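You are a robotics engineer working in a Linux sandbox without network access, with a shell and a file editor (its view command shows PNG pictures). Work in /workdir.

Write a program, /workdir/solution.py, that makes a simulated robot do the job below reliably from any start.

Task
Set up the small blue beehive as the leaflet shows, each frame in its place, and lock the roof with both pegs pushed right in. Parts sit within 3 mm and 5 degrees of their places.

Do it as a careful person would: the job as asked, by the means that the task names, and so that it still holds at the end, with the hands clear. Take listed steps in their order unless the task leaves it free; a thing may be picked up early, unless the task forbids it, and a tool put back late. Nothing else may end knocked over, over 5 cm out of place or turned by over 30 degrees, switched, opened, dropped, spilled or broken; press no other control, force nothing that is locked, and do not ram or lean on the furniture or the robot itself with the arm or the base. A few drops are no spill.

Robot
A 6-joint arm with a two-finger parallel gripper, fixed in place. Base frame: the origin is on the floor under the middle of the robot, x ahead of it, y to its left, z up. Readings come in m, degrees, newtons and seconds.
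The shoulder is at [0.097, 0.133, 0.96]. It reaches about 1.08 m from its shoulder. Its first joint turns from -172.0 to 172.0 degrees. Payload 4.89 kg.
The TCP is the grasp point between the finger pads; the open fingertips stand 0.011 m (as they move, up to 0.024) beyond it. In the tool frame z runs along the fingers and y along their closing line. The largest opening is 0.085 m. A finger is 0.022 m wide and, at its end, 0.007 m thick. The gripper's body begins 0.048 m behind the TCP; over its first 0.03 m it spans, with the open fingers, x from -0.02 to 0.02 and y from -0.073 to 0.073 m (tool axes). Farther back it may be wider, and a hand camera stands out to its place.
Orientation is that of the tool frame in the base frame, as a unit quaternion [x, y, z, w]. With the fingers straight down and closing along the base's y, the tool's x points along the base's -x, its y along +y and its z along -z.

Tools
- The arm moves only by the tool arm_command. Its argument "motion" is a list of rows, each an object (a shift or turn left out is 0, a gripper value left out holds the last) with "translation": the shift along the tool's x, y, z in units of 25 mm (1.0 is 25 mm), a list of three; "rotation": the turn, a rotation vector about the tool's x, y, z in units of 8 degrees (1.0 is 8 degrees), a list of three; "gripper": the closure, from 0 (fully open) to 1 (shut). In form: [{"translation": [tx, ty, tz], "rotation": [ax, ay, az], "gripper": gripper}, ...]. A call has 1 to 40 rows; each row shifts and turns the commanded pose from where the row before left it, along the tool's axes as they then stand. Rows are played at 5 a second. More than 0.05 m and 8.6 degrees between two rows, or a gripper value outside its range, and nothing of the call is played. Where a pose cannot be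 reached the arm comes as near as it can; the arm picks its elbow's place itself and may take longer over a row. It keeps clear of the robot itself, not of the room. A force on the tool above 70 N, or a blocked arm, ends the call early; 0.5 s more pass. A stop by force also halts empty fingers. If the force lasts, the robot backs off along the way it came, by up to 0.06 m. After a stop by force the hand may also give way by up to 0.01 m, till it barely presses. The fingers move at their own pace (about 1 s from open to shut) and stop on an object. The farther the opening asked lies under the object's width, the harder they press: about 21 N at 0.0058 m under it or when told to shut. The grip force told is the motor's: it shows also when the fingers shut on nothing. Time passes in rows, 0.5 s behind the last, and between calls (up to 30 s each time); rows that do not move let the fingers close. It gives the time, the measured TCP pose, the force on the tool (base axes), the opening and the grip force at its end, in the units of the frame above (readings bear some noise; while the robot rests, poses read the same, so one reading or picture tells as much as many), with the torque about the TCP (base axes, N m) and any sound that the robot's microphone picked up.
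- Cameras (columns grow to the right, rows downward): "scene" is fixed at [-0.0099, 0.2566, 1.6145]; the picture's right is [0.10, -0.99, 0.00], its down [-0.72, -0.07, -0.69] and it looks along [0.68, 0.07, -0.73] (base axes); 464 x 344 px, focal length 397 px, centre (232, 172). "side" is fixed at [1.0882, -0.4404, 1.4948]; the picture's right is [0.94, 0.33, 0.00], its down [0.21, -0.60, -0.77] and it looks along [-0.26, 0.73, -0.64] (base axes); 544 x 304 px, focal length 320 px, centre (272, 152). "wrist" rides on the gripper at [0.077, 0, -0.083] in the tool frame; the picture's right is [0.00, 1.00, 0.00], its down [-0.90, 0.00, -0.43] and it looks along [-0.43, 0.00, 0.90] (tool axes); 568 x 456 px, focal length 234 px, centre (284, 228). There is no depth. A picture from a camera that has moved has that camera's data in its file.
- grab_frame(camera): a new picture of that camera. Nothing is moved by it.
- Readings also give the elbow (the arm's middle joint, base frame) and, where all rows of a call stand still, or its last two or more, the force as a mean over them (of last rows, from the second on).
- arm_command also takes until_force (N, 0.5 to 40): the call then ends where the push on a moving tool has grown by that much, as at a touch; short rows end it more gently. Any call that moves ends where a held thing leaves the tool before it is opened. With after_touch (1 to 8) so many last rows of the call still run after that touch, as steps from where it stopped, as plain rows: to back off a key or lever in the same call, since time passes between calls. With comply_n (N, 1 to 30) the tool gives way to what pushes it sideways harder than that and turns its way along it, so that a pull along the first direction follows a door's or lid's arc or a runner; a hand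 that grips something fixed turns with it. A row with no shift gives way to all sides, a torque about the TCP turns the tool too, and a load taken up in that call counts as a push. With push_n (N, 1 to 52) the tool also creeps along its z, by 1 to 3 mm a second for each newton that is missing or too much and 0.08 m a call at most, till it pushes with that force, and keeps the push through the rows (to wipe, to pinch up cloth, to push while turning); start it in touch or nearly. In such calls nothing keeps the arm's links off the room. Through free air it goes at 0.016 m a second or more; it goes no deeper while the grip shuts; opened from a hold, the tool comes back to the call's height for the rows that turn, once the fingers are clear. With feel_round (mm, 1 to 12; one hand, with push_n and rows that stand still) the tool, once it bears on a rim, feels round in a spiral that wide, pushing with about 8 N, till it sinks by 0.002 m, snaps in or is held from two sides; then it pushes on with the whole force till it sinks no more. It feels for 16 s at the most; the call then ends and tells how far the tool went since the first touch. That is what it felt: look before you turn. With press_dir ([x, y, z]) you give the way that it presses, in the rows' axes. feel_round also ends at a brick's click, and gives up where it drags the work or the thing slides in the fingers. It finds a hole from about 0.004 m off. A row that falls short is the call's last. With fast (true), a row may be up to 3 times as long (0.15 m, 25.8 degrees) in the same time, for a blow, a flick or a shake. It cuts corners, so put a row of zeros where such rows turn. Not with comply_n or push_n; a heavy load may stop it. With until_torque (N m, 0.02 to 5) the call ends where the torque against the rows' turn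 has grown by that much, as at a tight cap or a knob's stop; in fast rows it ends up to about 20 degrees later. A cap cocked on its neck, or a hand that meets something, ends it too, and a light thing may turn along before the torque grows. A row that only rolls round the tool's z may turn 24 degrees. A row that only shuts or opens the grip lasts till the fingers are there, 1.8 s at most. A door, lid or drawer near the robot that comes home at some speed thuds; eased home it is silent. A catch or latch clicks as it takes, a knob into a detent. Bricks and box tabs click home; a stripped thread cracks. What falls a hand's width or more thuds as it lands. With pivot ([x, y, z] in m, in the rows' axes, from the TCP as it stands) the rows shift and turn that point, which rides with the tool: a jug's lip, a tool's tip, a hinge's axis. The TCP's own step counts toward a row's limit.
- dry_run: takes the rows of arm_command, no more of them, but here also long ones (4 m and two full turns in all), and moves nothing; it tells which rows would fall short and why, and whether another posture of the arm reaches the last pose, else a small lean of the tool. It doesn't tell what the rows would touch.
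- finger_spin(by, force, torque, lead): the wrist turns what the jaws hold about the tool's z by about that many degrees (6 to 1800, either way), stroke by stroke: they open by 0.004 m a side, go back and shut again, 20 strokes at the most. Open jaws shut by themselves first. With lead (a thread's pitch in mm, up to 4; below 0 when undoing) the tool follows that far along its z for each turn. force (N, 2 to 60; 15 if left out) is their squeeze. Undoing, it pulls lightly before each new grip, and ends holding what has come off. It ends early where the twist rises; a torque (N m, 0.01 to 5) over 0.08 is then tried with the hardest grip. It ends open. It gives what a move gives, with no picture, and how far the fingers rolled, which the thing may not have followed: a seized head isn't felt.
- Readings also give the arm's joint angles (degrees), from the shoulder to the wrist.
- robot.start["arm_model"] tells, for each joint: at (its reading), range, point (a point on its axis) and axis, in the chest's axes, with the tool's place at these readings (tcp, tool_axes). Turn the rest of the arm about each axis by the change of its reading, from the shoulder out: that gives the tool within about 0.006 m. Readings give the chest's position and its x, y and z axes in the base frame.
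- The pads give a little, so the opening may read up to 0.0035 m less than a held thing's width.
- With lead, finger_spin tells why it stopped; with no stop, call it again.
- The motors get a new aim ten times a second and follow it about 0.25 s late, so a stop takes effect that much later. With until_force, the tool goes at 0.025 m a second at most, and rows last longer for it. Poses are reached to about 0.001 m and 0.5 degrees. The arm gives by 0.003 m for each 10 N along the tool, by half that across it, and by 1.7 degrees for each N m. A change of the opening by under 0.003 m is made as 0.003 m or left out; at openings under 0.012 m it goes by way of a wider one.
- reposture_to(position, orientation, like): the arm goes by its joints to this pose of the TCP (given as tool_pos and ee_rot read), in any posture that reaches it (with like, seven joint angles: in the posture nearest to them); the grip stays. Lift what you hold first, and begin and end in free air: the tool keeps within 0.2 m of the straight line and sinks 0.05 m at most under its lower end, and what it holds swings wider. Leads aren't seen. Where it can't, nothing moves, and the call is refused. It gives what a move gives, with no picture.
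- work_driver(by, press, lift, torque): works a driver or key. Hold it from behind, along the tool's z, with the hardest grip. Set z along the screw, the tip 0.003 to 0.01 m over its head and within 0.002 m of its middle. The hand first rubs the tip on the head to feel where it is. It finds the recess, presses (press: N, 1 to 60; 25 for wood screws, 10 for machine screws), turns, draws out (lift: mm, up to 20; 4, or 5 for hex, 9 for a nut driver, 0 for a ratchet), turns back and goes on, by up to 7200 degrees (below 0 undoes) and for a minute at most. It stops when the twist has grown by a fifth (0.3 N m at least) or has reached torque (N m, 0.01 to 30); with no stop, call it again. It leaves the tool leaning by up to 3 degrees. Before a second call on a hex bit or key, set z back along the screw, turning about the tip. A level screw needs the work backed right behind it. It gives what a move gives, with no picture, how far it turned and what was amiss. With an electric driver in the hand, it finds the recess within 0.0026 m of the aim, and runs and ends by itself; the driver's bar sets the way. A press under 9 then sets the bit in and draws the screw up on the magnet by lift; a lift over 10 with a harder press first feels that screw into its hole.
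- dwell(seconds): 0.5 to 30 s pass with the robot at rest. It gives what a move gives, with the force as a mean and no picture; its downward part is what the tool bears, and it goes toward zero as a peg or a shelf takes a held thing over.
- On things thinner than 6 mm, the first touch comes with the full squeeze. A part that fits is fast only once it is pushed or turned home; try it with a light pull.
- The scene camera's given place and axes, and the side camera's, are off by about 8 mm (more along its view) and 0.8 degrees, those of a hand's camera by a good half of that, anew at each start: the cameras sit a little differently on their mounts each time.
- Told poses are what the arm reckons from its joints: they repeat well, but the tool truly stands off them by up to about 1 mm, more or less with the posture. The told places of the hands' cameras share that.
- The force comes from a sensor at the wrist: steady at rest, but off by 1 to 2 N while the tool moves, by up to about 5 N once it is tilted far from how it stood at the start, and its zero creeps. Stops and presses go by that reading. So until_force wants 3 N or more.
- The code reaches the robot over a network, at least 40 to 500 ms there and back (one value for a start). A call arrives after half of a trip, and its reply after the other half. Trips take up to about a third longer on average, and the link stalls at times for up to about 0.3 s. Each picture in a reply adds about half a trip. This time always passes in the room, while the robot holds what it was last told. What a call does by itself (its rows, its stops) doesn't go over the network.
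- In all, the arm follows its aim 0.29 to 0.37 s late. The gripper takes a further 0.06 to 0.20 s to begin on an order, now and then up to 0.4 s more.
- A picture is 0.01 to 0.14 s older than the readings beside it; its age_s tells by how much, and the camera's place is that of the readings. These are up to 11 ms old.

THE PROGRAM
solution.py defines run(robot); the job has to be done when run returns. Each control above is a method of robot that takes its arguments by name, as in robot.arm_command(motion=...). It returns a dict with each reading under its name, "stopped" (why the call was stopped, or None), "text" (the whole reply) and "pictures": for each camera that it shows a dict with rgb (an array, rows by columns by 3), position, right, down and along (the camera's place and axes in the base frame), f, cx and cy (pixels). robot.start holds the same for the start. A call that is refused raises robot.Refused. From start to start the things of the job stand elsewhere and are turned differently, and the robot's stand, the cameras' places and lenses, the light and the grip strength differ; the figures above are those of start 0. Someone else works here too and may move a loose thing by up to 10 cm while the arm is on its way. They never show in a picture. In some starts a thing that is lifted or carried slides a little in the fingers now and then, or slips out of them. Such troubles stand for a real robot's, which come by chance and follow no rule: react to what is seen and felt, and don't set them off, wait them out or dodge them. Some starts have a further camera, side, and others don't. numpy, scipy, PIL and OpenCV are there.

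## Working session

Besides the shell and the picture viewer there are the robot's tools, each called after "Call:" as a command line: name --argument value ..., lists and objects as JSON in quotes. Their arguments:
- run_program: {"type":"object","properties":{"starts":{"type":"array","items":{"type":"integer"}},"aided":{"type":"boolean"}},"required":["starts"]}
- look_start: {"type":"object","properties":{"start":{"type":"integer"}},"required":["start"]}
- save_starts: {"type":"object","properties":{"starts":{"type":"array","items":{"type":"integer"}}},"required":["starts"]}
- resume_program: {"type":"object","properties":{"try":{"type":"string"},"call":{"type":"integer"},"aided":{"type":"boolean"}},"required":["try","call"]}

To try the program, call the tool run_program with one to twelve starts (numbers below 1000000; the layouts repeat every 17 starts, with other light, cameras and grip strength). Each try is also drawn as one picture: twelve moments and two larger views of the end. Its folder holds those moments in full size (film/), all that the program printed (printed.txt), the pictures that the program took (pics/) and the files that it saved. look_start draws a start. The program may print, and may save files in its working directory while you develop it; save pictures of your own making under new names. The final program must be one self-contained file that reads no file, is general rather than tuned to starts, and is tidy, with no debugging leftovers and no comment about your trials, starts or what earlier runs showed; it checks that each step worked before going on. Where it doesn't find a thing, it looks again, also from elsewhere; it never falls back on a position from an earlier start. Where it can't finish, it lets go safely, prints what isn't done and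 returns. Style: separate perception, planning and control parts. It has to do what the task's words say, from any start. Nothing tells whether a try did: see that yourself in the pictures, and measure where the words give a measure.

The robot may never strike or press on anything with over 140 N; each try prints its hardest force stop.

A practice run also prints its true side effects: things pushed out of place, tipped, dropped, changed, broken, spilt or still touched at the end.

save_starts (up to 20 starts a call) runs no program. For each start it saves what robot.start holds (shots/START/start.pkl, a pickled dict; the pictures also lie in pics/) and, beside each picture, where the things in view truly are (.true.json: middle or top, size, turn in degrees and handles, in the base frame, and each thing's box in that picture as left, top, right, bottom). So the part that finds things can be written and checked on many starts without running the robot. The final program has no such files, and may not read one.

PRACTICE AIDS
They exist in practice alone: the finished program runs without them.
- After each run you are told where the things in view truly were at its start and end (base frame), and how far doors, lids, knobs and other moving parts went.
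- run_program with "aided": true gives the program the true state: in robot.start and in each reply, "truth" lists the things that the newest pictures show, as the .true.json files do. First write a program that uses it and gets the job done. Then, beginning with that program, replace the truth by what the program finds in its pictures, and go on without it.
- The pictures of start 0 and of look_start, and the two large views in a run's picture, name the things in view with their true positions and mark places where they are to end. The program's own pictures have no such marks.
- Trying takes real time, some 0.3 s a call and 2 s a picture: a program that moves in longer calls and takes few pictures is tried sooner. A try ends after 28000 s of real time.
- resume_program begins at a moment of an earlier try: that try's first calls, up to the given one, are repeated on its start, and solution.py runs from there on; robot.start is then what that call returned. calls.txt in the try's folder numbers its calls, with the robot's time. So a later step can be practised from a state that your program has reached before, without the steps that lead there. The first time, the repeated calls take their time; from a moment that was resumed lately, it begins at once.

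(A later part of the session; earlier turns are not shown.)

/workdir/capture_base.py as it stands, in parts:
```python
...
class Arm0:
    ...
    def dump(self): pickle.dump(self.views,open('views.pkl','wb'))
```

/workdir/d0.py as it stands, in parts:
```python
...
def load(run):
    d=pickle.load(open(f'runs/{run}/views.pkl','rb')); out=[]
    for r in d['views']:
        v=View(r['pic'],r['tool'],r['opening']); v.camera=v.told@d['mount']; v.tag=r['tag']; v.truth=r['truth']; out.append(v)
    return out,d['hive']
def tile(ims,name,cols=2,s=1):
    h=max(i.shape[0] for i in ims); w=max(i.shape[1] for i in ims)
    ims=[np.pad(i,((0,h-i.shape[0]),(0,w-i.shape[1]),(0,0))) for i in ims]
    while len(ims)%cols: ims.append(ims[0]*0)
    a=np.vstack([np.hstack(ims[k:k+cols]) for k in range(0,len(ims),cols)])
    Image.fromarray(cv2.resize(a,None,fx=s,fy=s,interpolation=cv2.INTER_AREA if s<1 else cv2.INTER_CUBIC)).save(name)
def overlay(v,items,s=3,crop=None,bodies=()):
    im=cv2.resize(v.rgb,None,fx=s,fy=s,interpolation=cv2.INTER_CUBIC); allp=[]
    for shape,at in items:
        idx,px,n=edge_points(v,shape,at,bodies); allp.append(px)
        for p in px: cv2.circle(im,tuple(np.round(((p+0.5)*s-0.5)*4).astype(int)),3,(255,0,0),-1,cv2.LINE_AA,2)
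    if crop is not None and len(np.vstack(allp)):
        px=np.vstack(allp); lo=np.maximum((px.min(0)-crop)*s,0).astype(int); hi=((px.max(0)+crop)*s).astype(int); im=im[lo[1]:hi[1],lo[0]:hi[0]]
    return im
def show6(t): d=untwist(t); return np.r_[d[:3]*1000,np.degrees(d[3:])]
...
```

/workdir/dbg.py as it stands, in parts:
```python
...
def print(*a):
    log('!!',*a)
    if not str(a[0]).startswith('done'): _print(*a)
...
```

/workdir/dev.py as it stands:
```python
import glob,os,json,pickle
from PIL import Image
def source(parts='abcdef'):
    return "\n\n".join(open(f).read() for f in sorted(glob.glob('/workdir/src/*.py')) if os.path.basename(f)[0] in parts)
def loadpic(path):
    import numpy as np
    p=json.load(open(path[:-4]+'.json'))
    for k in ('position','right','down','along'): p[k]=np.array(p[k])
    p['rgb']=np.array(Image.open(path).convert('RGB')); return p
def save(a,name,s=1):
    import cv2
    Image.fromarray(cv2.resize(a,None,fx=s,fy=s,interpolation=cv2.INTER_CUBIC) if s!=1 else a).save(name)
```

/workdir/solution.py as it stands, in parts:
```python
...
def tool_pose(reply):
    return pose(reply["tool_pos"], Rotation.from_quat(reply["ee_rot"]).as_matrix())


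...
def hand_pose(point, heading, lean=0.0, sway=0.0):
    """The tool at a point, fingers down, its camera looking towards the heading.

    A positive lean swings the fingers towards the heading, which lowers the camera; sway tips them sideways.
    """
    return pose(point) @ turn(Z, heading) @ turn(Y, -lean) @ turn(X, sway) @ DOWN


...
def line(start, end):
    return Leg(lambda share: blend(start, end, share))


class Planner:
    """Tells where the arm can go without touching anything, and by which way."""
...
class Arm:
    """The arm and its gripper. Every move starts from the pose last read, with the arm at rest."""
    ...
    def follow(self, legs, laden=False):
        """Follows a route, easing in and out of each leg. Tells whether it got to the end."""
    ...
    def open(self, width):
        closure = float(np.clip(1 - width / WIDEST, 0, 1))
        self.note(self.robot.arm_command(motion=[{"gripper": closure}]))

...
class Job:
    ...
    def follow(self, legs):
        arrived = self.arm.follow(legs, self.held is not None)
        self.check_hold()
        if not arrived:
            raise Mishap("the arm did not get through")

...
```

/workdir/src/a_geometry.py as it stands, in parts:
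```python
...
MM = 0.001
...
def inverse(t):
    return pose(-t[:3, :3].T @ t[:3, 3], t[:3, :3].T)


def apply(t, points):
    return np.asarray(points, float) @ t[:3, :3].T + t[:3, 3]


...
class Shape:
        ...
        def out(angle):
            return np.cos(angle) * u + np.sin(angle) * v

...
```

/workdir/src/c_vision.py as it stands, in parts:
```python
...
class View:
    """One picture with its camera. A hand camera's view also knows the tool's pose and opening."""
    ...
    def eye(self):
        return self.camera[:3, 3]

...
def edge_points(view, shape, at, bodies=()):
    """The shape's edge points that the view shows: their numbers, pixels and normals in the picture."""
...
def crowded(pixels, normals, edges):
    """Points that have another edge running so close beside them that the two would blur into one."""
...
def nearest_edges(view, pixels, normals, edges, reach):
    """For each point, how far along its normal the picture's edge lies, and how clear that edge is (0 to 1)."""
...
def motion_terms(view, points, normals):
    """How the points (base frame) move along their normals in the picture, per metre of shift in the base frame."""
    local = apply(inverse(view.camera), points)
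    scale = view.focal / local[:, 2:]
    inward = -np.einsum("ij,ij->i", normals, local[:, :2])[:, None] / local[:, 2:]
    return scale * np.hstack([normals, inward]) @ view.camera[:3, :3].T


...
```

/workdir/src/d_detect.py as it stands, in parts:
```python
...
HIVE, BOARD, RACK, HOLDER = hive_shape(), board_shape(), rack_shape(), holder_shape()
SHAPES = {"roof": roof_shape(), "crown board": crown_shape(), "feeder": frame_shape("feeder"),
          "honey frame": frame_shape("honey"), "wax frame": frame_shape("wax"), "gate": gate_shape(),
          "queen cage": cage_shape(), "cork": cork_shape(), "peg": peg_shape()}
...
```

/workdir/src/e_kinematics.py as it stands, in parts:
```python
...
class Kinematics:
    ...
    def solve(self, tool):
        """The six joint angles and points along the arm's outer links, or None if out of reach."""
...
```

Call:
run_program --starts '[10,3]' --aided true

```text
start 10: the program ran to its end; ended at 970 s after 522 calls; force stops 0; side effects: none; picture: runs/010_start10/film.png
truly, at the start (base frame, m): red-marked honey frame middle [0.289, 0.623, 0.806], turned -45.0 degrees; pale wax frame middle [0.387, 0.525, 0.806], turned -45.0 degrees; pale wax frame middle [0.257, 0.656, 0.806], turned -45.0 degrees; red-marked honey frame middle [0.354, 0.558, 0.806], turned -45.0 degrees; frame feeder middle [0.322, 0.59, 0.806], turned -45.0 degrees; entrance gate middle [0.607, 0.065, 0.778], turned -45.0 degrees; crown board middle [0.201, 0.463, 0.766], turned -45.0 degrees; queen cage middle [0.719, 0.015, 0.779], turned -131.0 degrees; cork bung middle [0.617, 0.139, 0.763], turned -95.0 degrees; hive roof middle [0.752, 0.219, 0.811], turned -62.0 degrees; roof peg middle [0.459, 0.2, 0.76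], turned -137.0 degrees; roof peg middle [0.552, 0.187, 0.76], turned 144.0 degrees; hive body middle [0.483, 0.363, 0.81], turned -45.0 degrees; hive board middle [0.456, 0.336, 0.791], turned -45.0 degrees
truly, at the end (base frame, m): red-marked honey frame middle [0.521, 0.35, 0.819], turned -45.0 degrees; pale wax frame middle [0.469, 0.4, 0.819], turned -45.0 degrees; pale wax frame middle [0.495, 0.375, 0.819], turned -45.0 degrees; red-marked honey frame middle [0.444, 0.427, 0.819], turned -45.0 degrees; frame feeder middle [0.546, 0.324, 0.819], turned -45.0 degrees; entrance gate middle [0.445, 0.324, 0.79], turned -46.0 degrees; crown board middle [0.494, 0.375, 0.877], turned -45.0 degrees; queen cage middle [0.48, 0.388, 0.861], turned -45.0 degrees; cork bung middle [0.545, 0.324, 0.876], turned -21.0 degrees; hive roof middle [0.752, 0.219, 0.811], turned -62.0 degrees; roof peg middle [0.459, 0.2, 0.76], turned -137.0 degrees; roof peg middle [0.552, 0.187, 0.76], turned 144.0 degrees; hive body middle [0.483, 0.363, 0.81], turned -45.0 degrees; hive board middle [0.456, 0.336, 0.791], turned -45.0 degrees
cork in the round hole: the cork is not where it was
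queen cage in the slot: the queen cage does not go in
queen cage in the slot: no queen cage was found
queen cage in the slot: no queen cage was found
queen cage in the slot: no queen cage was found
queen cage in the slot: no queen cage was found
gave up: too many tries
not done: queen cage in the slot, roof on the hive, left peg in, right peg in
steps done 8 real 1149s cpu 83s

start 3: the program ran to its end; ended at 1073 s after 552 calls; force stops 0; side effects: none; picture: runs/010_start3/film.png
truly, at the start (base frame, m): red-marked honey frame middle [0.36, 0.552, 0.806], turned -45.0 degrees; pale wax frame middle [0.457, 0.455, 0.806], turned -45.0 degrees; pale wax frame middle [0.327, 0.585, 0.806], turned -45.0 degrees; red-marked honey frame middle [0.425, 0.487, 0.806], turned -45.0 degrees; frame feeder middle [0.392, 0.52, 0.806], turned -45.0 degrees; entrance gate middle [0.677, -0.006, 0.778], turned -45.0 degrees; crown board middle [0.272, 0.392, 0.766], turned -45.0 degrees; queen cage middle [0.692, -0.125, 0.779], turned -104.0 degrees; cork bung middle [0.584, 0.01, 0.763], turned 77.0 degrees; hive roof middle [0.842, 0.156, 0.811], turned 88.0 degrees; roof peg middle [0.535, 0.142, 0.76], turned 29.0 degrees; roof peg middle [0.579, 0.063, 0.76], turned -45.0 degrees; hive body middle [0.554, 0.292, 0.81], turned -45.0 degrees; hive board middle [0.527, 0.265, 0.791], turned -45.0 degrees
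truly, at the end (base frame, m): red-marked honey frame middle [0.592, 0.279, 0.819], turned -45.0 degrees; pale wax frame middle [0.54, 0.33, 0.819], turned -45.0 degrees; pale wax frame middle [0.565, 0.304, 0.819], turned -45.0 degrees; red-marked honey frame middle [0.515, 0.355, 0.819], turned -45.0 degrees; frame feeder middle [0.617, 0.253, 0.819], turned -45.0 degrees; entrance gate middle [0.516, 0.253, 0.79], turned -45.0 degrees; crown board middle [0.567, 0.304, 0.877], turned -45.0 degrees; queen cage middle [0.554, 0.316, 0.861], turned -45.0 degrees; cork bung middle [0.619, 0.253, 0.876], turned 136.0 degrees; hive roof middle [0.842, 0.156, 0.811], turned 88.0 degrees; roof peg middle [0.535, 0.142, 0.76], turned 29.0 degrees; roof peg middle [0.579, 0.063, 0.76], turned -45.0 degrees; hive body middle [0.554, 0.292, 0.81], turned -45.0 degrees; hive board middle [0.527, 0.265, 0.791], turned -45.0 degrees
cork in the round hole: the peg is not where it was
queen cage in the slot: the queen cage does not go in
queen cage in the slot: no queen cage was found
queen cage in the slot: no queen cage was found
queen cage in the slot: no queen cage was found
queen cage in the slot: no queen cage was found
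queen cage in the slot: no queen cage was found
queen cage in the slot: no queen cage was found
gave up: too many tries
not done: queen cage in the slot, roof on the hive, left peg in, right peg in
steps done 8 real 1203s cpu 98s
```

```bash
cd /workdir && awk '/no queen cage/{exit} {print}' runs/010_start10/log.txt | grep -v "follow True" | cut -c1-190 | sed -n '1,36p;88,175p'
```

```text
   found [('roof', '[291.8 71.0 0.3 -0.1 -0.0 163.3]'), ('crown board', '[-270.3 -145.6 -0.7 -0.0 -0.1 -0.1]'), ('feeder', '[-275.2 29.6 97.0 -0.0 0.0 -0.0]'), ('honey frame', '[-321.2 29.6 
== gate in its guides #32 t=62
   plan gate in its guides cost 0.1 w48 open62 at [298.2 -140.3 -0.2 -0.0 0.0 -0.0]
   track gate v[16] True d=[0.0 0.3 0.1 -0.0 0.0 0.0] 1.00/86
   #37 feel True left=[0.6 1.4 0.4 0.0 -0.3 -0.3] F=[-0.2  0.7  0.7] M=[-0.14  0.01 -0.03]
   track gate v[17] True d=[0.1 0.5 -0.1 -0.0 0.0 0.1] 1.00/86
   #39 feel True left=[-0.5 -0.3 -0.3 0.1 -0.3 0.1] F=[-0.6  0.8  0.3] M=[-0.15 -0.04 -0.05]
   track gate v[18] True d=[-0.0 -0.1 -0.1 -0.0 -0.0 0.3] 1.00/86
   #41 shut 47.9
   #42 feel True left=[0.2 -0.0 0.6 0.0 0.0 0.0] F=[-0.6  1.2 -0.1] M=[-0.17 -0.07 -0.09]
   track_held gate v19 True d=[-0.4 -0.9 -0.4 -1.1 0.1 0.6] 0.99/79
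   track hive v[19] True d=[-0.1 0.1 -0.2 0.0 -0.0 -0.0] 0.89/479
   #47 stopped=stopped in row 27: the force on the tool changed by as much as was asked; the commanded pose now lies on the row's line, as far along as the tool got F=[-0.4  0.9  0.6] M=[-0.
   #47 feel False left=[0.9 0.3 2.3 -0.1 -0.1 0.1] F=[-0.4  0.9  0.6] M=[-0.11  0.01 -0.03]
   track hive v[20, 21] True d=[0.3 0.0 0.1 -0.0 -0.0 0.1] 0.90/761
   track_placed gate v[20, 21] True d=[0.4 -0.4 -0.5 -1.4 0.3 -0.8] 0.99/163 0.51/169 0.51/175 0.30/192
   let_go True off=[0.4 -0.4 -0.5 -1.4 0.3 -0.8]
!! done: gate in its guides
== honey frame in slot 1 #51 t=118
   plan honey frame in slot 1 cost 3.0 w22 open36 at [-229.3 29.6 96.9 0.0 0.0 -0.0]
   track honey frame v[22] True d=[0.2 -0.0 -0.3 -0.0 0.0 -0.1] 0.99/154
   #56 feel True left=[-0.6 -0.3 0.3 0.0 0.1 -0.3] F=[0.3 0.3 0.2] M=[-0.04  0.03 -0.01]
   track honey frame v[23] True d=[-0.1 -0.0 -0.1 -0.0 -0.0 0.1] 1.00/154
   #58 shut 22.1
   #59 feel True left=[-0.4 0.1 -0.7 0.0 0.0 0.0] F=[ 0.3  0.1 -1.6] M=[-0.01  0.04 -0.01]
   track_held honey frame v24 True d=[-0.5 -0.3 0.2 -0.1 -0.0 0.1] 0.94/144
   track hive v[24] True d=[-0.4 -0.5 -0.1 -0.0 0.0 -0.0] 0.91/598
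   track_held honey frame v25 True d=[-0.0 -0.1 -0.1 0.1 0.1 0.0] 0.99/144
   track hive v[25] True d=[0.1 -0.3 -0.1 0.0 0.0 0.0] 0.87/470
   #67 stopped=stopped in row 9: the force on the tool changed by as much as was asked; the commanded pose now lies on the row's line, as far along as the tool got F=[-0.2 -0.2 -0.9] M=[-0.0
   #67 feel False left=[0.9 -0.0 2.3 0.6 0.1 0.3] F=[-0.2 -0.2 -0.9] M=[-0.08  0.12 -0.01]
   track_held honey frame v26 True d=[-0.0 -0.0 -0.1 0.1 0.2 -0.0] 0.99/144
   track hive v[26] True d=[0.0 0.3 0.1 -0.0 -0.0 -0.0] 0.87/469
   #71 feel True left=[-0.7 -0.3 -0.1 -0.1 0.1 -0.2] F=[ 0.5  0.4 -1. ] M=[-0.05  0.06 -0.01]
   track hive v[27, 28] True d=[-0.1 -0.1 -0.1 0.0 0.0 -0.0] 0.88/1105
   track_placed honey frame v[27, 28] True d=[-0.3 -0.2 1.0 -0.3 -0.2 -0.2] 0.99/308 0.99/308 0.90/305 0.58/303
   track hive v[47, 48] True d=[0.2 -0.0 0.1 -0.0 -0.0 -0.0] 0.91/1052
   track_placed wax frame v[47, 48] True d=[0.2 -0.3 1.0 -0.3 0.0 0.1] 1.00/186 0.96/188 0.82/187 0.51/211
   let_go True off=[0.2 -0.3 1.0 -0.3 0.0 0.1]
!! done: wax frame in slot 3
== feeder in slot 5 #139 t=268
   plan feeder in slot 5 cost 3.0 w22 open36 at [-275.2 29.6 97.0 -0.0 0.0 -0.0]
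   track feeder v[49] True d=[-0.1 -0.2 -0.2 -0.0 -0.0 0.1] 1.00/98
   #144 feel True left=[0.4 -0.1 0.8 -0.2 -0.1 0.0] F=[0.1 0.1 0. ] M=[-0.01  0.02  0.  ]
   track feeder v[50] True d=[0.1 0.3 0.0 -0.0 -0.0 0.0] 1.00/98
   #146 feel True left=[-0.4 -0.7 -0.2 0.5 -0.0 0.5] F=[ 0.5  0.1 -0.1] M=[0.   0.07 0.  ]
   track feeder v[51] True d=[0.0 -0.1 -0.1 -0.0 0.0 -0.0] 1.00/98
   #148 shut 22.1
   #149 feel True left=[0.1 0.4 -0.3 0.0 0.0 0.0] F=[ 0.   0.1 -0.8] M=[ 0.01  0.   -0.02]
   track_held feeder v52 True d=[-0.6 -0.1 0.1 -0.3 0.2 -0.1] 0.88/81
   track hive v[52] True d=[0.3 0.4 0.2 -0.0 0.0 -0.0] 0.89/525
   track_held feeder v53 True d=[0.0 -0.1 0.5 -0.2 -0.1 -0.1] 0.99/81
   track hive v[53] True d=[-0.4 -0.4 0.0 0.0 -0.0 0.0] 0.84/401
   #157 feel True left=[-0.4 0.2 0.3 -0.0 0.1 -0.1] F=[ 0.2 -0.3 -0.3] M=[ 0.03  0.02 -0.02]
   track hive v[54, 55] True d=[0.3 0.1 0.0 -0.0 0.0 0.0] 0.86/1001
   track_placed feeder v[54, 55] True d=[-0.2 -0.4 0.5 0.1 -0.1 0.1] 1.00/193 1.00/192 0.74/190 0.46/194
   let_go True off=[-0.2 -0.4 0.5 0.1 -0.1 0.1]
!! done: feeder in slot 5
== crown board on the hive #161 t=304
   plan crown board on the hive cost 0.0 w20 open34 at [-270.3 -145.6 -0.7 -0.0 -0.1 -0.1]
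   track crown board v[56] True d=[0.0 -0.6 0.6 0.0 -0.0 0.1] 0.94/342
   #166 feel True left=[-0.8 0.2 -0.1 -0.3 0.0 0.1] F=[ 0.2 -0.1 -0.2] M=[0.05 0.01 0.  ]
   track crown board v[57] True d=[0.2 0.1 0.1 0.0 -0.0 0.1] 0.86/283
   #168 shut 19.9
   #169 feel True left=[-0.4 -0.0 0.1 0.0 0.0 0.0] F=[ 0.2  0.2 -1.7] M=[-0.02  0.04 -0.02]
   track_held crown board v58 True d=[0.7 -0.1 -0.6 0.2 -0.2 0.0] 0.93/281
   track hive v[58] True d=[-0.3 -0.2 -0.5 -0.0 0.0 -0.0] 0.93/179
   track_held crown board v59 True d=[-0.2 0.0 0.0 -0.0 -0.1 -0.1] 0.93/279
   track hive v[59] True d=[-0.2 -0.2 0.2 0.0 0.0 -0.0] 0.97/175
   #177 stopped=stopped in row 13: the force on the tool changed by as much as was asked; the commanded pose now lies on the row's line, as far along as the tool got F=[ 0.4  0.  -0.4] M=[ 0
   #177 feel False left=[0.1 0.3 2.6 -0.1 0.1 0.0] F=[ 0.4  0.  -0.4] M=[ 0.09  0.08 -0.05]
   track hive v[60, 61] True d=[0.3 0.0 0.0 0.0 -0.0 -0.1] 0.85/350
   track_placed crown board v[60, 61] True d=[-0.0 0.4 0.2 0.2 -0.2 -0.0] 0.91/635 0.91/635 0.35/622 0.36/607
   let_go True off=[-0.0 0.4 0.2 0.2 -0.2 -0.0]
!! done: crown board on the hive
== cork in the round hole #181 t=341
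   plan cork in the round hole cost 0.0 w28 open42 at [253.0 -79.9 -0.1 -0.0 0.0 2.1]
   track cork v[62] True d=[0.1 -0.3 -0.0 -0.0 -0.0 0.0] 0.85/71
   #186 feel True left=[0.4 -0.1 -0.4 0.3 0.1 -0.3] F=[ 0.4 -0.2  0.2] M=[ 0.08  0.05 -0.01]
   track cork v[63] False d=[0.0 0.0 0.0 0.0 0.0 0.0] 0.00/72 0.13/71 0.03/64 0.10/72 0.13/71
   found [('cork', '[247.5 -141.5 -0.0 -0.0 0.0 0.2]')] missing []
!! cork in the round hole: the cork is not where it was
   plan cork in the round hole cost 0.0 w28 open42 at [247.5 -141.5 -0.0 -0.0 0.0 0.2]
   track cork v[65] True d=[-1.4 -0.3 0.2 -0.0 -0.0 -0.0] 0.77/71
   #195 feel True left=[-0.4 -0.8 0.5 -0.2 0.2 0.1] F=[ 0.1 -0.1 -0.3] M=[0.   0.02 0.  ]
   track cork v[66] True d=[0.1 -0.4 0.1 -0.0 -0.0 0.0] 0.94/71
   #197 feel True left=[-0.1 -0.8 -0.5 0.2 -0.1 -0.5] F=[ 0.1 -0.   0. ] M=[0.   0.02 0.  ]
   track cork v[67] True d=[-0.0 -0.1 0.0 -0.0 -0.0 -0.0] 0.89/71
   #199 shut 28.0
   #200 feel True left=[0.8 0.7 -0.1 -0.1 -0.1 -0.0] F=[ 0.4 -0.1 -0.7] M=[ 0.02  0.06 -0.02]
   track_held cork v68 True d=[-0.3 -0.9 0.4 -1.4 -0.4 0.0] 0.93/54
   track hive v[68] True d=[0.5 0.5 0.4 -0.0 0.0 -0.1] 0.90/199
   track crown board v[68] True d=[-0.2 -0.2 -0.1 -0.0 0.0 0.2] 0.94/308
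   track_held cork v69 True d=[-0.1 -0.4 0.5 -0.1 -0.1 -0.0] 0.94/54
   track hive v[69] True d=[0.1 -0.1 0.6 -0.0 -0.0 0.2] 0.92/227
   track crown board v[69] True d=[-0.1 -0.4 -0.5 -0.0 -0.0 -0.2] 0.91/257
   #208 stopped=stopped in row 14: the force on the tool changed by as much as was asked; the commanded pose now lies on the row's line, as far along as the tool got F=[ 0.4 -0.1  0. ] M=[0.
   #208 feel False left=[-0.1 -0.0 3.8 0.0 0.3 -0.3] F=[ 0.4 -0.1  0. ] M=[0.   0.07 0.01]
   track hive v[70, 71] True d=[-0.5 -0.1 -0.0 0.1 -0.0 0.0] 0.90/500
   track crown board v[70, 71] True d=[0.8 -0.2 0.7 0.0 -0.0 -0.0] 0.88/531
   track_placed cork v[70, 71] True d=[0.3 0.9 0.0 -0.5 -0.3 -0.0] 0.83/108 0.90/144 0.49/143 0.33/144
   let_go True off=[0.3 0.9 0.0 -0.5 -0.3 -0.0]
!! done: cork in the round hole
== queen cage in the slot #212 t=397
   plan queen cage in the slot cost 0.0 w16 open30 at [412.9 -96.2 -0.1 -0.0 0.0 93.7]
   track queen cage v[72] True d=[-0.3 0.0 0.3 0.0 0.0 -1.0] 0.93/104
   #217 feel True left=[0.0 1.0 1.5 0.1 -0.0 0.1] F=[ 0.   0.  -0.3] M=[-0.04 -0.04  0.  ]
   track queen cage v[73] True d=[-0.3 -0.9 0.9 0.0 -0.0 1.2] 0.86/108
   #219 feel True left=[0.1 -0.8 -0.1 -0.3 0.2 -0.1] F=[ 0.6 -0.3 -0.6] M=[ 0.02  0.06 -0.02]
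   track queen cage v[74] True d=[0.2 -0.4 0.8 0.0 0.0 0.2] 0.90/108
   #221 shut 16.0
   #222 feel True left=[0.1 -0.1 -0.3 -0.1 0.0 0.0] F=[ 0.  -0.  -0.6] M=[ 0.    0.01 -0.03]
   track_held queen cage v75 True d=[0.3 1.7 -2.5 -0.6 -0.5 -0.6] 0.86/78 0.86/78 0.52/88 0.53/88 0.82/79
   track hive v[75] True d=[-0.4 -0.1 -0.3 -0.0 0.0 -0.1] 0.95/107
   track crown board v[75] True d=[-0.6 1.2 -0.6 -0.0 -0.0 0.2] 0.94/294
   track_held queen cage v76 True d=[0.0 0.0 -0.0 0.0 -0.1 0.0] 0.87/78
   track hive v[76] True d=[-0.0 -0.3 -0.3 -0.0 -0.0 0.0] 0.93/176
   track crown board v[76] True d=[0.3 -0.0 0.1 0.0 0.0 0.0] 0.92/297
   track_held queen cage v77 True d=[-0.2 -0.1 0.2 0.0 0.2 0.1] 0.91/78
   track hive v[77] True d=[0.1 0.0 0.0 0.0 0.0 0.0] 0.93/175
   track crown board v[77] True d=[-0.0 0.0 0.2 0.0 -0.0 -0.0] 0.94/286
   #232 stopped=stopped in row 34: the force on the tool changed by as much as was asked; the commanded pose now lies on the row's line, as far along as the tool got F=[ 0.5 -0.2  0.2] M=[0.
   #232 feel False left=[0.2 -0.9 4.3 0.1 -0.2 -0.3] F=[ 0.5 -0.2  0.2] M=[0.04 0.05 0.  ]
   track hive v[78, 79] True d=[-0.2 0.1 -0.1 -0.0 0.0 0.0] 0.87/385
```

```bash
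cd /workdir && awk '/no queen cage/{exit} {print}' runs/010_start10/log.txt | grep -v "follow True" | cut -c1-170 | sed -n '176,215p' | grep -v "track hive" ; echo; grep -v "follow True" runs/010_start3/log.txt | sed -n '/== cork/,/no queen/p' | grep -v -E "track hive|stopped=" | cut -c1-150; grep "follow True" runs/010_start3/log.txt | sed -n '14,50p' | cut -c1-70 | paste - -
```

```text
   track crown board v[78, 79] True d=[-0.4 -0.2 0.0 -0.0 0.0 0.0] 0.92/521
   track_placed queen cage v[78, 79] True d=[-0.5 -2.4 3.5 -1.7 0.2 0.4] 0.89/130 0.89/130 0.85/132 0.48/148
   let_go False off=[-0.5 -2.4 3.5 -1.7 0.2 0.4]
   plan queen cage in the slot cost 0.0 w16 open30 at [-18.9 -2.2 83.2 -1.5 -0.0 0.5]
   track queen cage v[80] True d=[0.3 0.0 0.4 0.0 0.0 -0.0] 0.89/65
   #241 feel True left=[-0.1 -0.2 -0.1 -0.2 -0.1 -0.3] F=[ 0.4 -0.5 -0.7] M=[0.06 0.04 0.  ]
   track queen cage v[81] True d=[-0.0 -1.1 0.5 0.0 0.0 -0.3] 0.87/67
   #243 feel True left=[-0.5 -0.2 0.4 -0.2 -0.1 0.1] F=[ 0.5 -0.3 -0.7] M=[ 0.04  0.12 -0.01]
   track queen cage v[82] True d=[0.0 -0.7 0.4 0.0 -0.0 0.1] 0.97/67
   #245 shut 16.0
   #246 feel True left=[-0.4 -0.1 -0.8 0.0 0.0 0.0] F=[ 0.6 -0.2 -1.2] M=[-0.01  0.09 -0.02]
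   track_held queen cage v83 True d=[-0.7 4.4 -3.9 0.9 0.7 -0.2] 0.84/76 0.84/76 0.51/86 0.84/76 0.51/84
   track crown board v[83] True d=[-0.5 0.5 -0.0 -0.0 0.0 -0.2] 0.93/299
   track_held queen cage v84 True d=[-0.0 -0.0 0.1 0.0 0.0 0.1] 0.84/76
   track crown board v[84] True d=[-0.1 0.0 -0.0 0.0 -0.0 -0.0] 0.93/291
   track_held queen cage v85 True d=[0.2 -0.0 0.1 0.0 -0.2 0.1] 0.84/76
   track crown board v[85] True d=[-0.2 -0.1 0.2 0.0 -0.0 0.1] 0.93/282
   #256 stopped=stopped in row 34: the force on the tool changed by as much as was asked; the commanded pose now lies on the row's line, as far along as the tool got F=[ 
   #256 feel False left=[-0.5 0.5 4.0 0.3 0.0 -0.1] F=[ 0.1  0.4 -0.2] M=[-0.04 -0.01  0.  ]
   track crown board v[86, 87] True d=[-0.3 -0.6 -0.3 0.0 -0.0 0.1] 0.91/517
   track_placed queen cage v[86, 87] True d=[0.1 -2.4 2.9 -1.5 0.3 -0.2] 0.89/130 0.85/130 0.75/134 0.57/146
   let_go False off=[0.1 -2.4 2.9 -1.5 0.3 -0.2]
   plan queen cage in the slot cost 0.0 w16 open30 at [-18.9 -2.2 82.4 -1.4 0.1 -0.3]
   track queen cage v[88] True d=[0.2 -0.1 0.3 0.0 0.0 -0.4] 0.85/65
   #265 feel True left=[0.3 0.1 -0.2 -0.1 0.1 -0.6] F=[ 0.5 -0.1 -0.2] M=[-0.02  0.03  0.01]
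   track queen cage v[89] True d=[-0.3 -0.4 0.2 -0.0 -0.0 0.3] 0.88/65
   #267 feel True left=[-0.1 -0.4 -0.3 -0.1 0.1 0.1] F=[-0.1  0.1 -0.1] M=[-0.01 -0.04  0.01]
   track queen cage v[90] True d=[0.2 -1.5 0.9 0.0 -0.0 0.1] 1.00/66
   #269 shut 16.0
   #270 feel True left=[0.2 -0.1 0.6 0.0 0.0 0.0] F=[ 0.3 -0.2 -0.4] M=[ 0.07  0.05 -0.01]
   track_held queen cage v91 True d=[0.3 0.6 -0.4 -1.2 -0.7 -0.9] 0.82/78
   track crown board v[91] True d=[-1.4 -0.1 0.1 0.0 -0.0 0.5] 0.94/295
   track_held queen cage v92 True d=[-0.6 3.9 -1.9 2.4 0.5 0.3] 0.88/78 0.84/82 0.84/82 0.85/81 0.84/82
   track crown board v[92] True d=[0.1 -0.6 -0.1 -0.0 -0.0 -0.1] 0.91/289

== cork in the round hole #177 t=340
   plan cork in the round hole cost 0.0 w28 open42 at [221.3 -195.0 0.1 -0.0 -0.0 1.8]
   track cork v[61] True d=[0.1 -0.2 -0.0 -0.0 -0.0 -0.0] 0.73/71
   #182 feel True left=[0.9 0.1 0.3 -0.3 0.4 -0.3] F=[-0.1  0.5  0.3] M=[-0.07 -0.02  0.01]
   track cork v[62] True d=[0.3 -0.4 0.2 -0.0 -0.0 -0.0] 0.86/72
   gone peg v62 0.31/136
   found [('peg', '[92.0 -136.5 8.0 0.0 0.0 72.7]')] missing []
!! cork in the round hole: the peg is not where it was
   plan cork in the round hole cost 0.0 w28 open42 at [220.9 -195.7 0.3 -0.0 -0.0 -58.3]
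   track cork v[64] True d=[-0.2 0.1 -0.0 -0.0 -0.0 -0.0] 0.77/71
   #191 feel True left=[0.4 0.0 -0.4 0.1 -0.0 -0.2] F=[-0.3  0.7  0.3] M=[-0.12 -0.05  0.02]
   track cork v[65] True d=[0.2 0.1 0.1 -0.0 -0.0 0.0] 0.83/72
   #193 shut 28.1
   #194 feel True left=[0.1 -0.0 -0.3 0.0 0.0 0.0] F=[-0.6  0.4 -0.2] M=[-0.08 -0.08  0.01]
   track_held cork v66 True d=[0.2 -1.2 1.1 -1.4 -0.4 0.0] 0.96/56 0.96/56 0.96/56 0.96/56 0.96/56
   track crown board v[66] True d=[-0.8 -0.1 -0.9 -0.0 0.0 0.1] 0.89/316
   track_held cork v67 True d=[-0.1 -0.5 0.7 -0.1 0.0 -0.0] 0.96/56
   track crown board v[67] True d=[-0.2 0.2 -0.5 -0.0 0.0 0.1] 0.89/264
   #202 feel False left=[0.3 -0.2 1.6 0.2 -0.0 -0.3] F=[-0.5  0.5  0. ] M=[-0.07 -0.09  0.01]
   track crown board v[68, 69] True d=[0.3 0.5 0.9 0.0 -0.0 0.0] 0.89/547
   track_placed cork v[68, 69] True d=[0.5 0.5 -0.0 -0.9 0.0 0.0] 0.96/143 0.96/143 0.95/143 0.35/143
   let_go True off=[0.5 0.5 -0.0 -0.9 0.0 0.0]
!! done: cork in the round hole
== queen cage in the slot #206 t=395
   plan queen cage in the slot cost 0.0 w16 open30 at [393.1 -214.3 0.1 0.0 0.0 120.4]
   track queen cage v[70] True d=[0.2 -0.1 0.3 -0.0 0.0 -0.2] 0.92/104
   #211 feel True left=[1.0 0.3 -0.4 0.4 -0.0 -0.2] F=[-0.8  0.6  0.3] M=[-0.13 -0.08  0.02]
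   track queen cage v[71] True d=[0.4 0.3 -0.3 0.0 0.0 -0.4] 0.81/108
   #213 shut 16.1
   #214 feel True left=[-0.2 -0.0 -0.1 0.0 0.0 0.0] F=[-0.1  0.2 -0.1] M=[-0.02 -0.02  0.  ]
   track_held queen cage v72 True d=[0.1 -0.8 0.5 -0.3 0.1 0.2] 0.89/80
   track crown board v[72] True d=[0.0 0.0 -0.1 -0.0 -0.0 0.2] 0.89/297
   track_held queen cage v73 True d=[0.2 0.3 -0.3 0.1 -0.2 -0.3] 0.89/80
   track crown board v[73] True d=[0.0 0.1 0.6 0.0 -0.0 0.0] 0.88/265
   #222 feel False left=[0.3 -0.2 4.8 -0.1 0.2 -0.3] F=[-0.4  0.7  0. ] M=[-0.1  -0.06  0.01]
   track_held queen cage v74 True d=[-0.3 -0.1 0.1 0.0 0.4 0.2] 0.89/80
   track crown board v[74] True d=[-0.4 -0.2 -0.0 -0.0 -0.0 0.3] 0.90/268
   #226 feel False left=[1.0 0.8 5.3 0.1 -0.2 -0.1] F=[-0.8  1.1  0.7] M=[-0.15 -0.08  0.01]
   track_held queen cage v75 True d=[-0.0 -0.0 0.0 -0.0 0.1 0.1] 0.89/80
   track crown board v[75] True d=[0.1 -0.1 0.4 0.0 -0.0 -0.1] 0.83/266
   #230 feel False left=[0.1 0.3 5.3 -0.2 0.1 0.5] F=[-0.3  0.8  0.3] M=[-0.13 -0.01  0.02]
   track_held queen cage v76 True d=[0.3 -0.0 -0.1 -0.0 -0.4 -0.4] 0.89/80
   track crown board v[76] True d=[0.1 0.1 -0.0 0.0 -0.0 -0.1] 0.87/266
   #234 feel False left=[0.5 -0.1 4.9 -0.2 -0.3 0.0] F=[-0.5  0.5  0.9] M=[-0.08 -0.06  0.02]
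!! queen cage in the slot: the queen cage does not go in
   found [] missing ['queen cage']
   found [] missing ['queen cage']
   found [] missing ['queen cage']
   found [] missing ['queen cage']
   found [] missing ['queen cage']
   found [] missing ['queen cage']
   found [] missing ['queen cage']
   found [] missing ['queen cage']
   found [] missing ['queen cage']
!! queen cage in the slot: no queen cage was found
   #27 follow True left=[0.3 -0.1 0.6 -0.1 0.1 0.2]	   #29 follow True left=[0.7 -0.4 0.1 -0.1 0.2 0.2]
   #31 follow True left=[-0.1 0.0 0.1 0.2 0.0 -0.2]	   #33 follow True left=[0.6 1.8 1.3 -0.4 -0.1 0.4]
   #36 follow True left=[-0.2 -0.6 0.1 -0.1 -0.1 0.1]	   #43 follow True left=[-0.2 -0.6 0.5 0.2 -0.4 0.2]
   #44 follow True left=[-0.5 0.2 -0.8 0.0 0.3 -0.2]	   #46 follow True left=[0.1 -0.0 0.2 0.0 -0.3 -0.0]
   #50 follow True left=[-0.0 0.0 0.5 0.1 0.0 0.0]	   #52 follow True left=[-0.2 -0.8 -0.1 0.0 0.1 -0.1]
   #55 follow True left=[0.1 -0.6 0.3 -0.1 0.0 -0.1]	   #62 follow True left=[0.0 0.5 -0.1 -0.2 0.1 0.1]
   #63 follow True left=[0.1 0.3 -0.3 0.3 -0.4 -0.1]	   #65 follow True left=[0.3 -0.5 0.3 -0.0 0.4 0.2]
   #66 follow True left=[-0.4 0.0 0.3 -0.3 -0.2 0.2]	   #68 follow True left=[-0.1 -0.3 0.1 0.2 0.1 0.1]
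   #72 follow True left=[-0.2 -0.0 -0.4 -0.1 0.1 -0.0]	   #74 follow True left=[-0.4 0.4 -0.8 -0.1 -0.2 0.2]
   #77 follow True left=[0.2 -0.4 0.8 0.0 0.1 0.0]	   #84 follow True left=[0.7 -0.2 0.2 0.1 0.2 0.1]
   #85 follow True left=[-0.1 0.5 -0.1 0.1 0.2 0.1]	   #87 follow True left=[0.9 -0.3 0.6 -0.4 -0.2 0.3]
   #88 follow True left=[-0.3 -0.4 -0.5 -0.1 0.2 -0.2]	   #90 follow True left=[0.4 0.2 0.2 -0.0 -0.1 0.2]
   #94 follow True left=[0.2 0.2 0.2 0.0 0.1 0.0]	   #96 follow True left=[-0.6 0.0 -0.1 0.2 0.4 0.1]
   #99 follow True left=[-0.3 0.7 0.7 -0.1 0.0 -0.1]	   #104 follow True left=[0.7 -0.9 0.2 0.1 -0.5 0.1]
   #105 follow True left=[0.5 0.3 -0.0 -0.3 -0.1 0.1]	   #107 follow True left=[0.4 -1.1 -0.1 -0.0 0.2 0.2]
   #108 follow True left=[0.2 -0.0 0.6 0.1 0.0 -0.3]	   #110 follow True left=[0.4 0.5 -0.4 0.1 -0.3 0.1]
   #114 follow True left=[-0.0 0.0 -0.1 -0.1 -0.0 -0.0]	   #116 follow True left=[-0.1 0.4 0.1 0.0 0.4 0.0]
   #119 follow True left=[0.2 0.1 0.5 -0.1 0.1 0.0]	   #124 follow True left=[-2.3 -0.3 0.9 -0.1 0.3 -0.5]
   #125 follow True left=[0.1 -0.7 -0.6 0.2 -0.0 0.1]	
```

```bash
cd /workdir && cat > exp1.py <<'EOF'
import pickle
def run(robot):
    plan=Planner(robot.start); arm=Arm(robot,plan.bracket); rec=[]
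    arm.follow([line(arm.at,hand_pose((0.66,0.3,1.08),45))])
    def call(tag,rows,**o):
        r=robot.arm_command(motion=rows,**o); rec.append((tag,rows,tool_pose(r),r['joint angles'],r['clock']))
    def mv(x=0,y=0,z=0): return {'translation':[x/25,y/25,z/25]}
    call('still',[mv()]*2)
    for k in range(5): call('still',[mv()]*2)
    for k in range(3):
        r=robot.dwell(seconds=1); rec.append(('dwell',[],tool_pose(r),r['joint angles'],r['clock']))
    for k in range(12): call('x.3',[mv(0.3)]+[mv()]*2)
    for k in range(8): call('y.3',[mv(0,0.3)]+[mv()]*2)
    for k in range(8): call('z1.5',[mv(0,0,1.5)]+[mv()]*2)
    for k in range(4):
        call('down',[mv(0,0,1.5)]*10+[mv()]*2,until_force=4)
        call('still',[mv()]*2)
        call('up',[mv(0,0,-1.5)]*10+[mv()]*2)
        call('still',[mv()]*2)
    for k in range(4): call('grip',[{'gripper':0.2+0.2*(k%2)}])
    pickle.dump(rec,open('rec.pkl','wb'))
EOF
python -c "
from dev import source
open('solution.py','w').write(source('abcdefh')+open('exp1.py').read())"
```

```text
(no output)
```

Call:
run_program --starts '[10]' --aided true

```text
start 10: the program ran to its end; ended at 89 s after 58 calls; force stops 0; side effects: none; picture: runs/011_start10/film.png
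truly, at the start (base frame, m): red-marked honey frame middle [0.289, 0.623, 0.806], turned -45.0 degrees; pale wax frame middle [0.387, 0.525, 0.806], turned -45.0 degrees; pale wax frame middle [0.257, 0.656, 0.806], turned -45.0 degrees; red-marked honey frame middle [0.354, 0.558, 0.806], turned -45.0 degrees; frame feeder middle [0.322, 0.59, 0.806], turned -45.0 degrees; entrance gate middle [0.607, 0.065, 0.778], turned -45.0 degrees; crown board middle [0.201, 0.463, 0.766], turned -45.0 degrees; queen cage middle [0.719, 0.015, 0.779], turned -131.0 degrees; cork bung middle [0.617, 0.139, 0.763], turned -95.0 degrees; hive roof middle [0.752, 0.219, 0.811], turned -62.0 degrees; roof peg middle [0.459, 0.2, 0.76], turned -137.0 degrees; roof peg middle [0.552, 0.187, 0.76], turned 144.0 degrees; hive body middle [0.483, 0.363, 0.81], turned -45.0 degrees; hive board middle [0.456, 0.336, 0.791], turned -45.0 degrees
truly, at the end (base frame, m): red-marked honey frame middle [0.289, 0.623, 0.806], turned -45.0 degrees; pale wax frame middle [0.387, 0.525, 0.806], turned -45.0 degrees; pale wax frame middle [0.257, 0.656, 0.806], turned -45.0 degrees; red-marked honey frame middle [0.354, 0.558, 0.806], turned -45.0 degrees; frame feeder middle [0.322, 0.59, 0.806], turned -45.0 degrees; entrance gate middle [0.607, 0.065, 0.778], turned -45.0 degrees; crown board middle [0.201, 0.463, 0.766], turned -45.0 degrees; queen cage middle [0.719, 0.015, 0.779], turned -131.0 degrees; cork bung middle [0.617, 0.139, 0.763], turned -95.0 degrees; hive roof middle [0.752, 0.219, 0.811], turned -62.0 degrees; roof peg middle [0.459, 0.2, 0.76], turned -137.0 degrees; roof peg middle [0.552, 0.187, 0.76], turned 144.0 degrees; hive body middle [0.483, 0.363, 0.81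], turned -45.0 degrees; hive board middle [0.456, 0.336, 0.791], turned -45.0 degrees; hive leaflet middle [0.954, 0.454, 0.873], turned -48.0 degrees
```

```bash
cd /workdir && python -c "
from d0 import *
rec=pickle.load(open('runs/011_start10/rec.pkl','rb'))
T0=rec[0][2]; cum=np.zeros(3); prev=T0
for tag,rows,T,j,c in rec[1:]:
    d=sum((np.array(r.get('translation',(0,0,0)))*25 for r in rows),np.zeros(3)); cum+=d
    print(f'{tag:6s}','step err',show6(inverse(prev)@T)-np.r_[d,0,0,0],'cum err',show6(inverse(T0)@T)-np.r_[cum,0,0,0]); prev=T
"
```

```text
still  step err [-0.07 -0.07 -0.    0.    0.    0.  ] cum err [-0.07 -0.07 -0.    0.    0.    0.  ]
still  step err [0. 0. 0. 0. 0. 0.] cum err [-0.07 -0.07 -0.    0.    0.    0.  ]
still  step err [0. 0. 0. 0. 0. 0.] cum err [-0.07 -0.07 -0.    0.    0.    0.  ]
still  step err [0. 0. 0. 0. 0. 0.] cum err [-0.07 -0.07 -0.    0.    0.    0.  ]
still  step err [0. 0. 0. 0. 0. 0.] cum err [-0.07 -0.07 -0.    0.    0.    0.  ]
dwell  step err [0. 0. 0. 0. 0. 0.] cum err [-0.07 -0.07 -0.    0.    0.    0.  ]
dwell  step err [0. 0. 0. 0. 0. 0.] cum err [-0.07 -0.07 -0.    0.    0.    0.  ]
dwell  step err [0. 0. 0. 0. 0. 0.] cum err [-0.07 -0.07 -0.    0.    0.    0.  ]
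x.3    step err [ 1.11  0.14 -0.1   0.    0.    0.  ] cum err [ 1.04  0.07 -0.1   0.    0.    0.  ]
x.3    step err [-0.3  0.   0.   0.   0.   0. ] cum err [ 0.74  0.07 -0.1   0.    0.    0.  ]
x.3    step err [-0.3 -0.   0.1  0.   0.   0. ] cum err [ 0.44  0.07 -0.    0.    0.    0.  ]
x.3    step err [-0.3  0.  -0.1  0.   0.   0. ] cum err [ 0.14  0.07 -0.1   0.    0.    0.  ]
x.3    step err [-0.3  0.   0.   0.   0.   0. ] cum err [-0.16  0.07 -0.1   0.    0.    0.  ]
x.3    step err [ 1.04  0.35 -0.    0.    0.    0.  ] cum err [ 0.89  0.42 -0.1   0.    0.    0.  ]
x.3    step err [-0.37  0.07  0.    0.    0.    0.  ] cum err [ 0.52  0.49 -0.1   0.    0.    0.  ]
x.3    step err [-0.3  0.   0.   0.   0.   0. ] cum err [ 0.22  0.49 -0.1   0.    0.    0.  ]
x.3    step err [-0.3  0.   0.   0.   0.   0. ] cum err [-0.08  0.49 -0.1   0.    0.    0.  ]
x.3    step err [-0.3  0.   0.   0.   0.   0. ] cum err [-0.38  0.49 -0.1   0.    0.    0.  ]
x.3    step err [ 1.18 -0.08 -0.    0.    0.    0.  ] cum err [ 0.8   0.41 -0.1   0.    0.    0.  ]
x.3    step err [-0.23 -0.07 -0.    0.    0.    0.  ] cum err [ 0.57  0.34 -0.11  0.    0.    0.  ]
y.3    step err [ 0.  -0.3  0.   0.   0.   0. ] cum err [ 0.57  0.04 -0.11  0.    0.    0.  ]
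y.3    step err [ 0.  -0.3  0.   0.   0.   0. ] cum err [ 0.57 -0.26 -0.11  0.    0.    0.  ]
y.3    step err [ 0.  -0.3  0.   0.   0.   0. ] cum err [ 0.57 -0.56 -0.11  0.    0.    0.  ]
y.3    step err [0.08 1.04 0.   0.   0.   0.  ] cum err [ 0.65  0.48 -0.1   0.    0.    0.  ]
y.3    step err [ 0.  -0.3  0.   0.   0.   0. ] cum err [ 0.65  0.18 -0.1   0.    0.    0.  ]
y.3    step err [ 0.  -0.3  0.   0.   0.   0. ] cum err [ 0.65 -0.12 -0.1   0.    0.    0.  ]
y.3    step err [ 0.  -0.3  0.   0.   0.   0. ] cum err [ 0.65 -0.42 -0.1   0.    0.    0.  ]
y.3    step err [ 0.36  0.62 -0.1   0.    0.    0.  ] cum err [ 1.   0.2 -0.2  0.   0.   0. ]
z1.5   step err [ 0.28 -0.   -0.4   0.    0.    0.  ] cum err [ 1.29  0.2  -0.6   0.    0.    0.  ]
z1.5   step err [-0.21  0.06  0.4   0.    0.    0.  ] cum err [ 1.08  0.26 -0.2   0.    0.    0.  ]
z1.5   step err [ 0.    0.14 -0.6   0.    0.    0.  ] cum err [ 1.08  0.4  -0.8   0.    0.    0.  ]
z1.5   step err [ 0.   -0.43  0.6   0.    0.    0.  ] cum err [ 1.08 -0.03 -0.2   0.    0.    0.  ]
z1.5   step err [ 0.14  0.14 -0.4   0.    0.    0.  ] cum err [ 1.23  0.1  -0.6   0.    0.    0.  ]
z1.5   step err [-0.07  0.2   0.6   0.    0.    0.  ] cum err [1.16 0.31 0.   0.   0.   0.  ]
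z1.5   step err [ 0.07 -0.22 -0.7   0.    0.    0.  ] cum err [ 1.23  0.09 -0.7   0.    0.    0.  ]
z1.5   step err [-0.21  0.06  0.5   0.    0.    0.  ] cum err [ 1.02  0.16 -0.2   0.    0.    0.  ]
down   step err [-0.4  -0.48 -0.2   0.    0.    0.  ] cum err [ 0.62 -0.32 -0.4   0.    0.    0.  ]
still  step err [0. 0. 0. 0. 0. 0.] cum err [ 0.62 -0.32 -0.4   0.    0.    0.  ]
up     step err [-0.02  0.06  0.    0.    0.    0.  ] cum err [ 0.6  -0.26 -0.4   0.    0.    0.  ]
still  step err [0. 0. 0. 0. 0. 0.] cum err [ 0.6  -0.26 -0.4   0.    0.    0.  ]
down   step err [-0.05  0.16  0.    0.    0.    0.  ] cum err [ 0.55 -0.11 -0.4   0.    0.    0.  ]
still  step err [0. 0. 0. 0. 0. 0.] cum err [ 0.55 -0.11 -0.4   0.    0.    0.  ]
up     step err [-0.02  0.2   0.3   0.    0.    0.  ] cum err [ 0.53  0.09 -0.1   0.    0.    0.  ]
still  step err [0. 0. 0. 0. 0. 0.] cum err [ 0.53  0.09 -0.1   0.    0.    0.  ]
down   step err [ 0.09  0.02 -0.3   0.    0.    0.  ] cum err [ 0.62  0.1  -0.4   0.    0.    0.  ]
still  step err [0. 0. 0. 0. 0. 0.] cum err [ 0.62  0.1  -0.4   0.    0.    0.  ]
up     step err [-0.02  0.05  0.6   0.    0.    0.  ] cum err [0.6  0.16 0.2  0.   0.   0.  ]
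still  step err [0. 0. 0. 0. 0. 0.] cum err [0.6  0.16 0.2  0.   0.   0.  ]
down   step err [ 0.16  0.09 -0.6   0.    0.    0.  ] cum err [ 0.76  0.25 -0.4   0.    0.    0.  ]
still  step err [0.07 0.07 0.   0.   0.   0.  ] cum err [ 0.83  0.32 -0.4   0.    0.    0.  ]
up     step err [-0.31 -0.23  0.4   0.    0.    0.  ] cum err [0.53 0.09 0.   0.   0.   0.  ]
still  step err [0. 0. 0. 0. 0. 0.] cum err [0.53 0.09 0.   0.   0.   0.  ]
grip   step err [0. 0. 0. 0. 0. 0.] cum err [0.53 0.09 0.   0.   0.   0.  ]
grip   step err [0. 0. 0. 0. 0. 0.] cum err [0.53 0.09 0.   0.   0.   0.  ]
grip   step err [0. 0. 0. 0. 0. 0.] cum err [0.53 0.09 0.   0.   0.   0.  ]
grip   step err [0. 0. 0. 0. 0. 0.] cum err [0.53 0.09 0.   0.   0.   0.  ]
```

```bash
cd /workdir && cat >> d0.py <<'EOF'
def loadrun(run):
    d=pickle.load(open(f'runs/{run}/views.pkl','rb')); out=[]
    for r in d['views']:
        v=View(r['pic'],r['tool'],r['opening']); v.camera=v.told@d['mount']; v.truth=r['truth']; v.things=r['things']; v.call=r['call']; out.append(v)
    return out,d['hive']
ALL=dict(SHAPES,hive=HIVE,board=BOARD,rack=RACK,holder=HOLDER)
def edge_report(shape,items,reach=2.5):
    acc={}
    for v,at,bodies in items:
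        idx,px,n=edge_points(v,shape,at,bodies)
        if len(idx)<3: continue
        e=shape.edges[idx]; miss,clear=nearest_edges(v,px,n,e,reach); cr=crowded(px,n,e)
        terms=motion_terms(v,apply(at,shape.points[idx]),n)@at[:3,:3]*MM
        for k in np.unique(e):
            m=(e==k)&(clear>0.4)&~cr
            if m.sum()>=2: acc.setdefault(k,[]).append((terms[m],miss[m]))
    for k,l in sorted(acc.items()):
        if shape.kinds[shape.edges==k][0]==2: continue
        A=np.vstack([a for a,b in l]); b=np.concatenate([b for a,b in l]); w0=np.concatenate([np.full(len(b),1/len(b)) for a,b in l]); x=np.zeros(3)
        for it in range(8):
            w=w0/(1+((b-A@x)/0.5)**2); N=A.T@(A*w[:,None])/0.3**2+np.eye(3)/9; x=np.linalg.solve(N,A.T@(w*b)/0.3**2)
        p=shape.points[shape.edges==k].mean(0)*1000; t=shape.tangents[shape.edges==k][0]
        print(f'{k:3d} {shape.tags[k]:8s} dir {"xyz"[np.abs(t).argmax()]} at',p,'->',p+x,'sd',np.sqrt(np.diag(np.linalg.inv(N))),len(l),'rms %.2f'%np.median(np.abs(b-A@x)))
EOF
python - <<'EOF'
from d0 import *
vs,H=loadrun('010_start10')
P=np.array([v.tool[:3,3] for v in vs[:100]])*1000
print('pos frac',np.abs(np.exp(2j*np.pi*P).mean(0)),np.angle(np.exp(2j*np.pi*P).mean(0))/2/np.pi)
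R=Rotation.from_matrix([v.tool[:3,:3] for v in vs[:100]])
for name,a in (('quat',R.as_quat()),('rotvec',R.as_rotvec()),('xyz',R.as_euler('xyz')),('XYZ',R.as_euler('XYZ'))):
    qs=np.geomspace(0.002,0.03,3000); c=np.array([np.abs(np.exp(2j*np.pi*a/q).mean(0)).mean() for q in qs]); print(name,qs[c.argmax()].round(5),c.max().round(2))
def at_of(v,kind): return [a for k,a in v.things if k==kind][0]
ims=[overlay(vs[n],[(SHAPES[k],at_of(vs[n],k))],s=4,crop=14) for n,k in((73,'queen cage'),(75,'queen cage'),(78,'queen cage'),(67,'cork'),(68,'cork'),(19,'gate'))]
tile(ims,'v/o.png',3,0.8)
EOF
```

```text
pos frac [0.16 0.05 0.13] [-0.05  0.48 -0.38]
quat 0.03 0.57
rotvec 0.01394 0.24
xyz 0.02946 0.6
XYZ 0.02661 0.37
```

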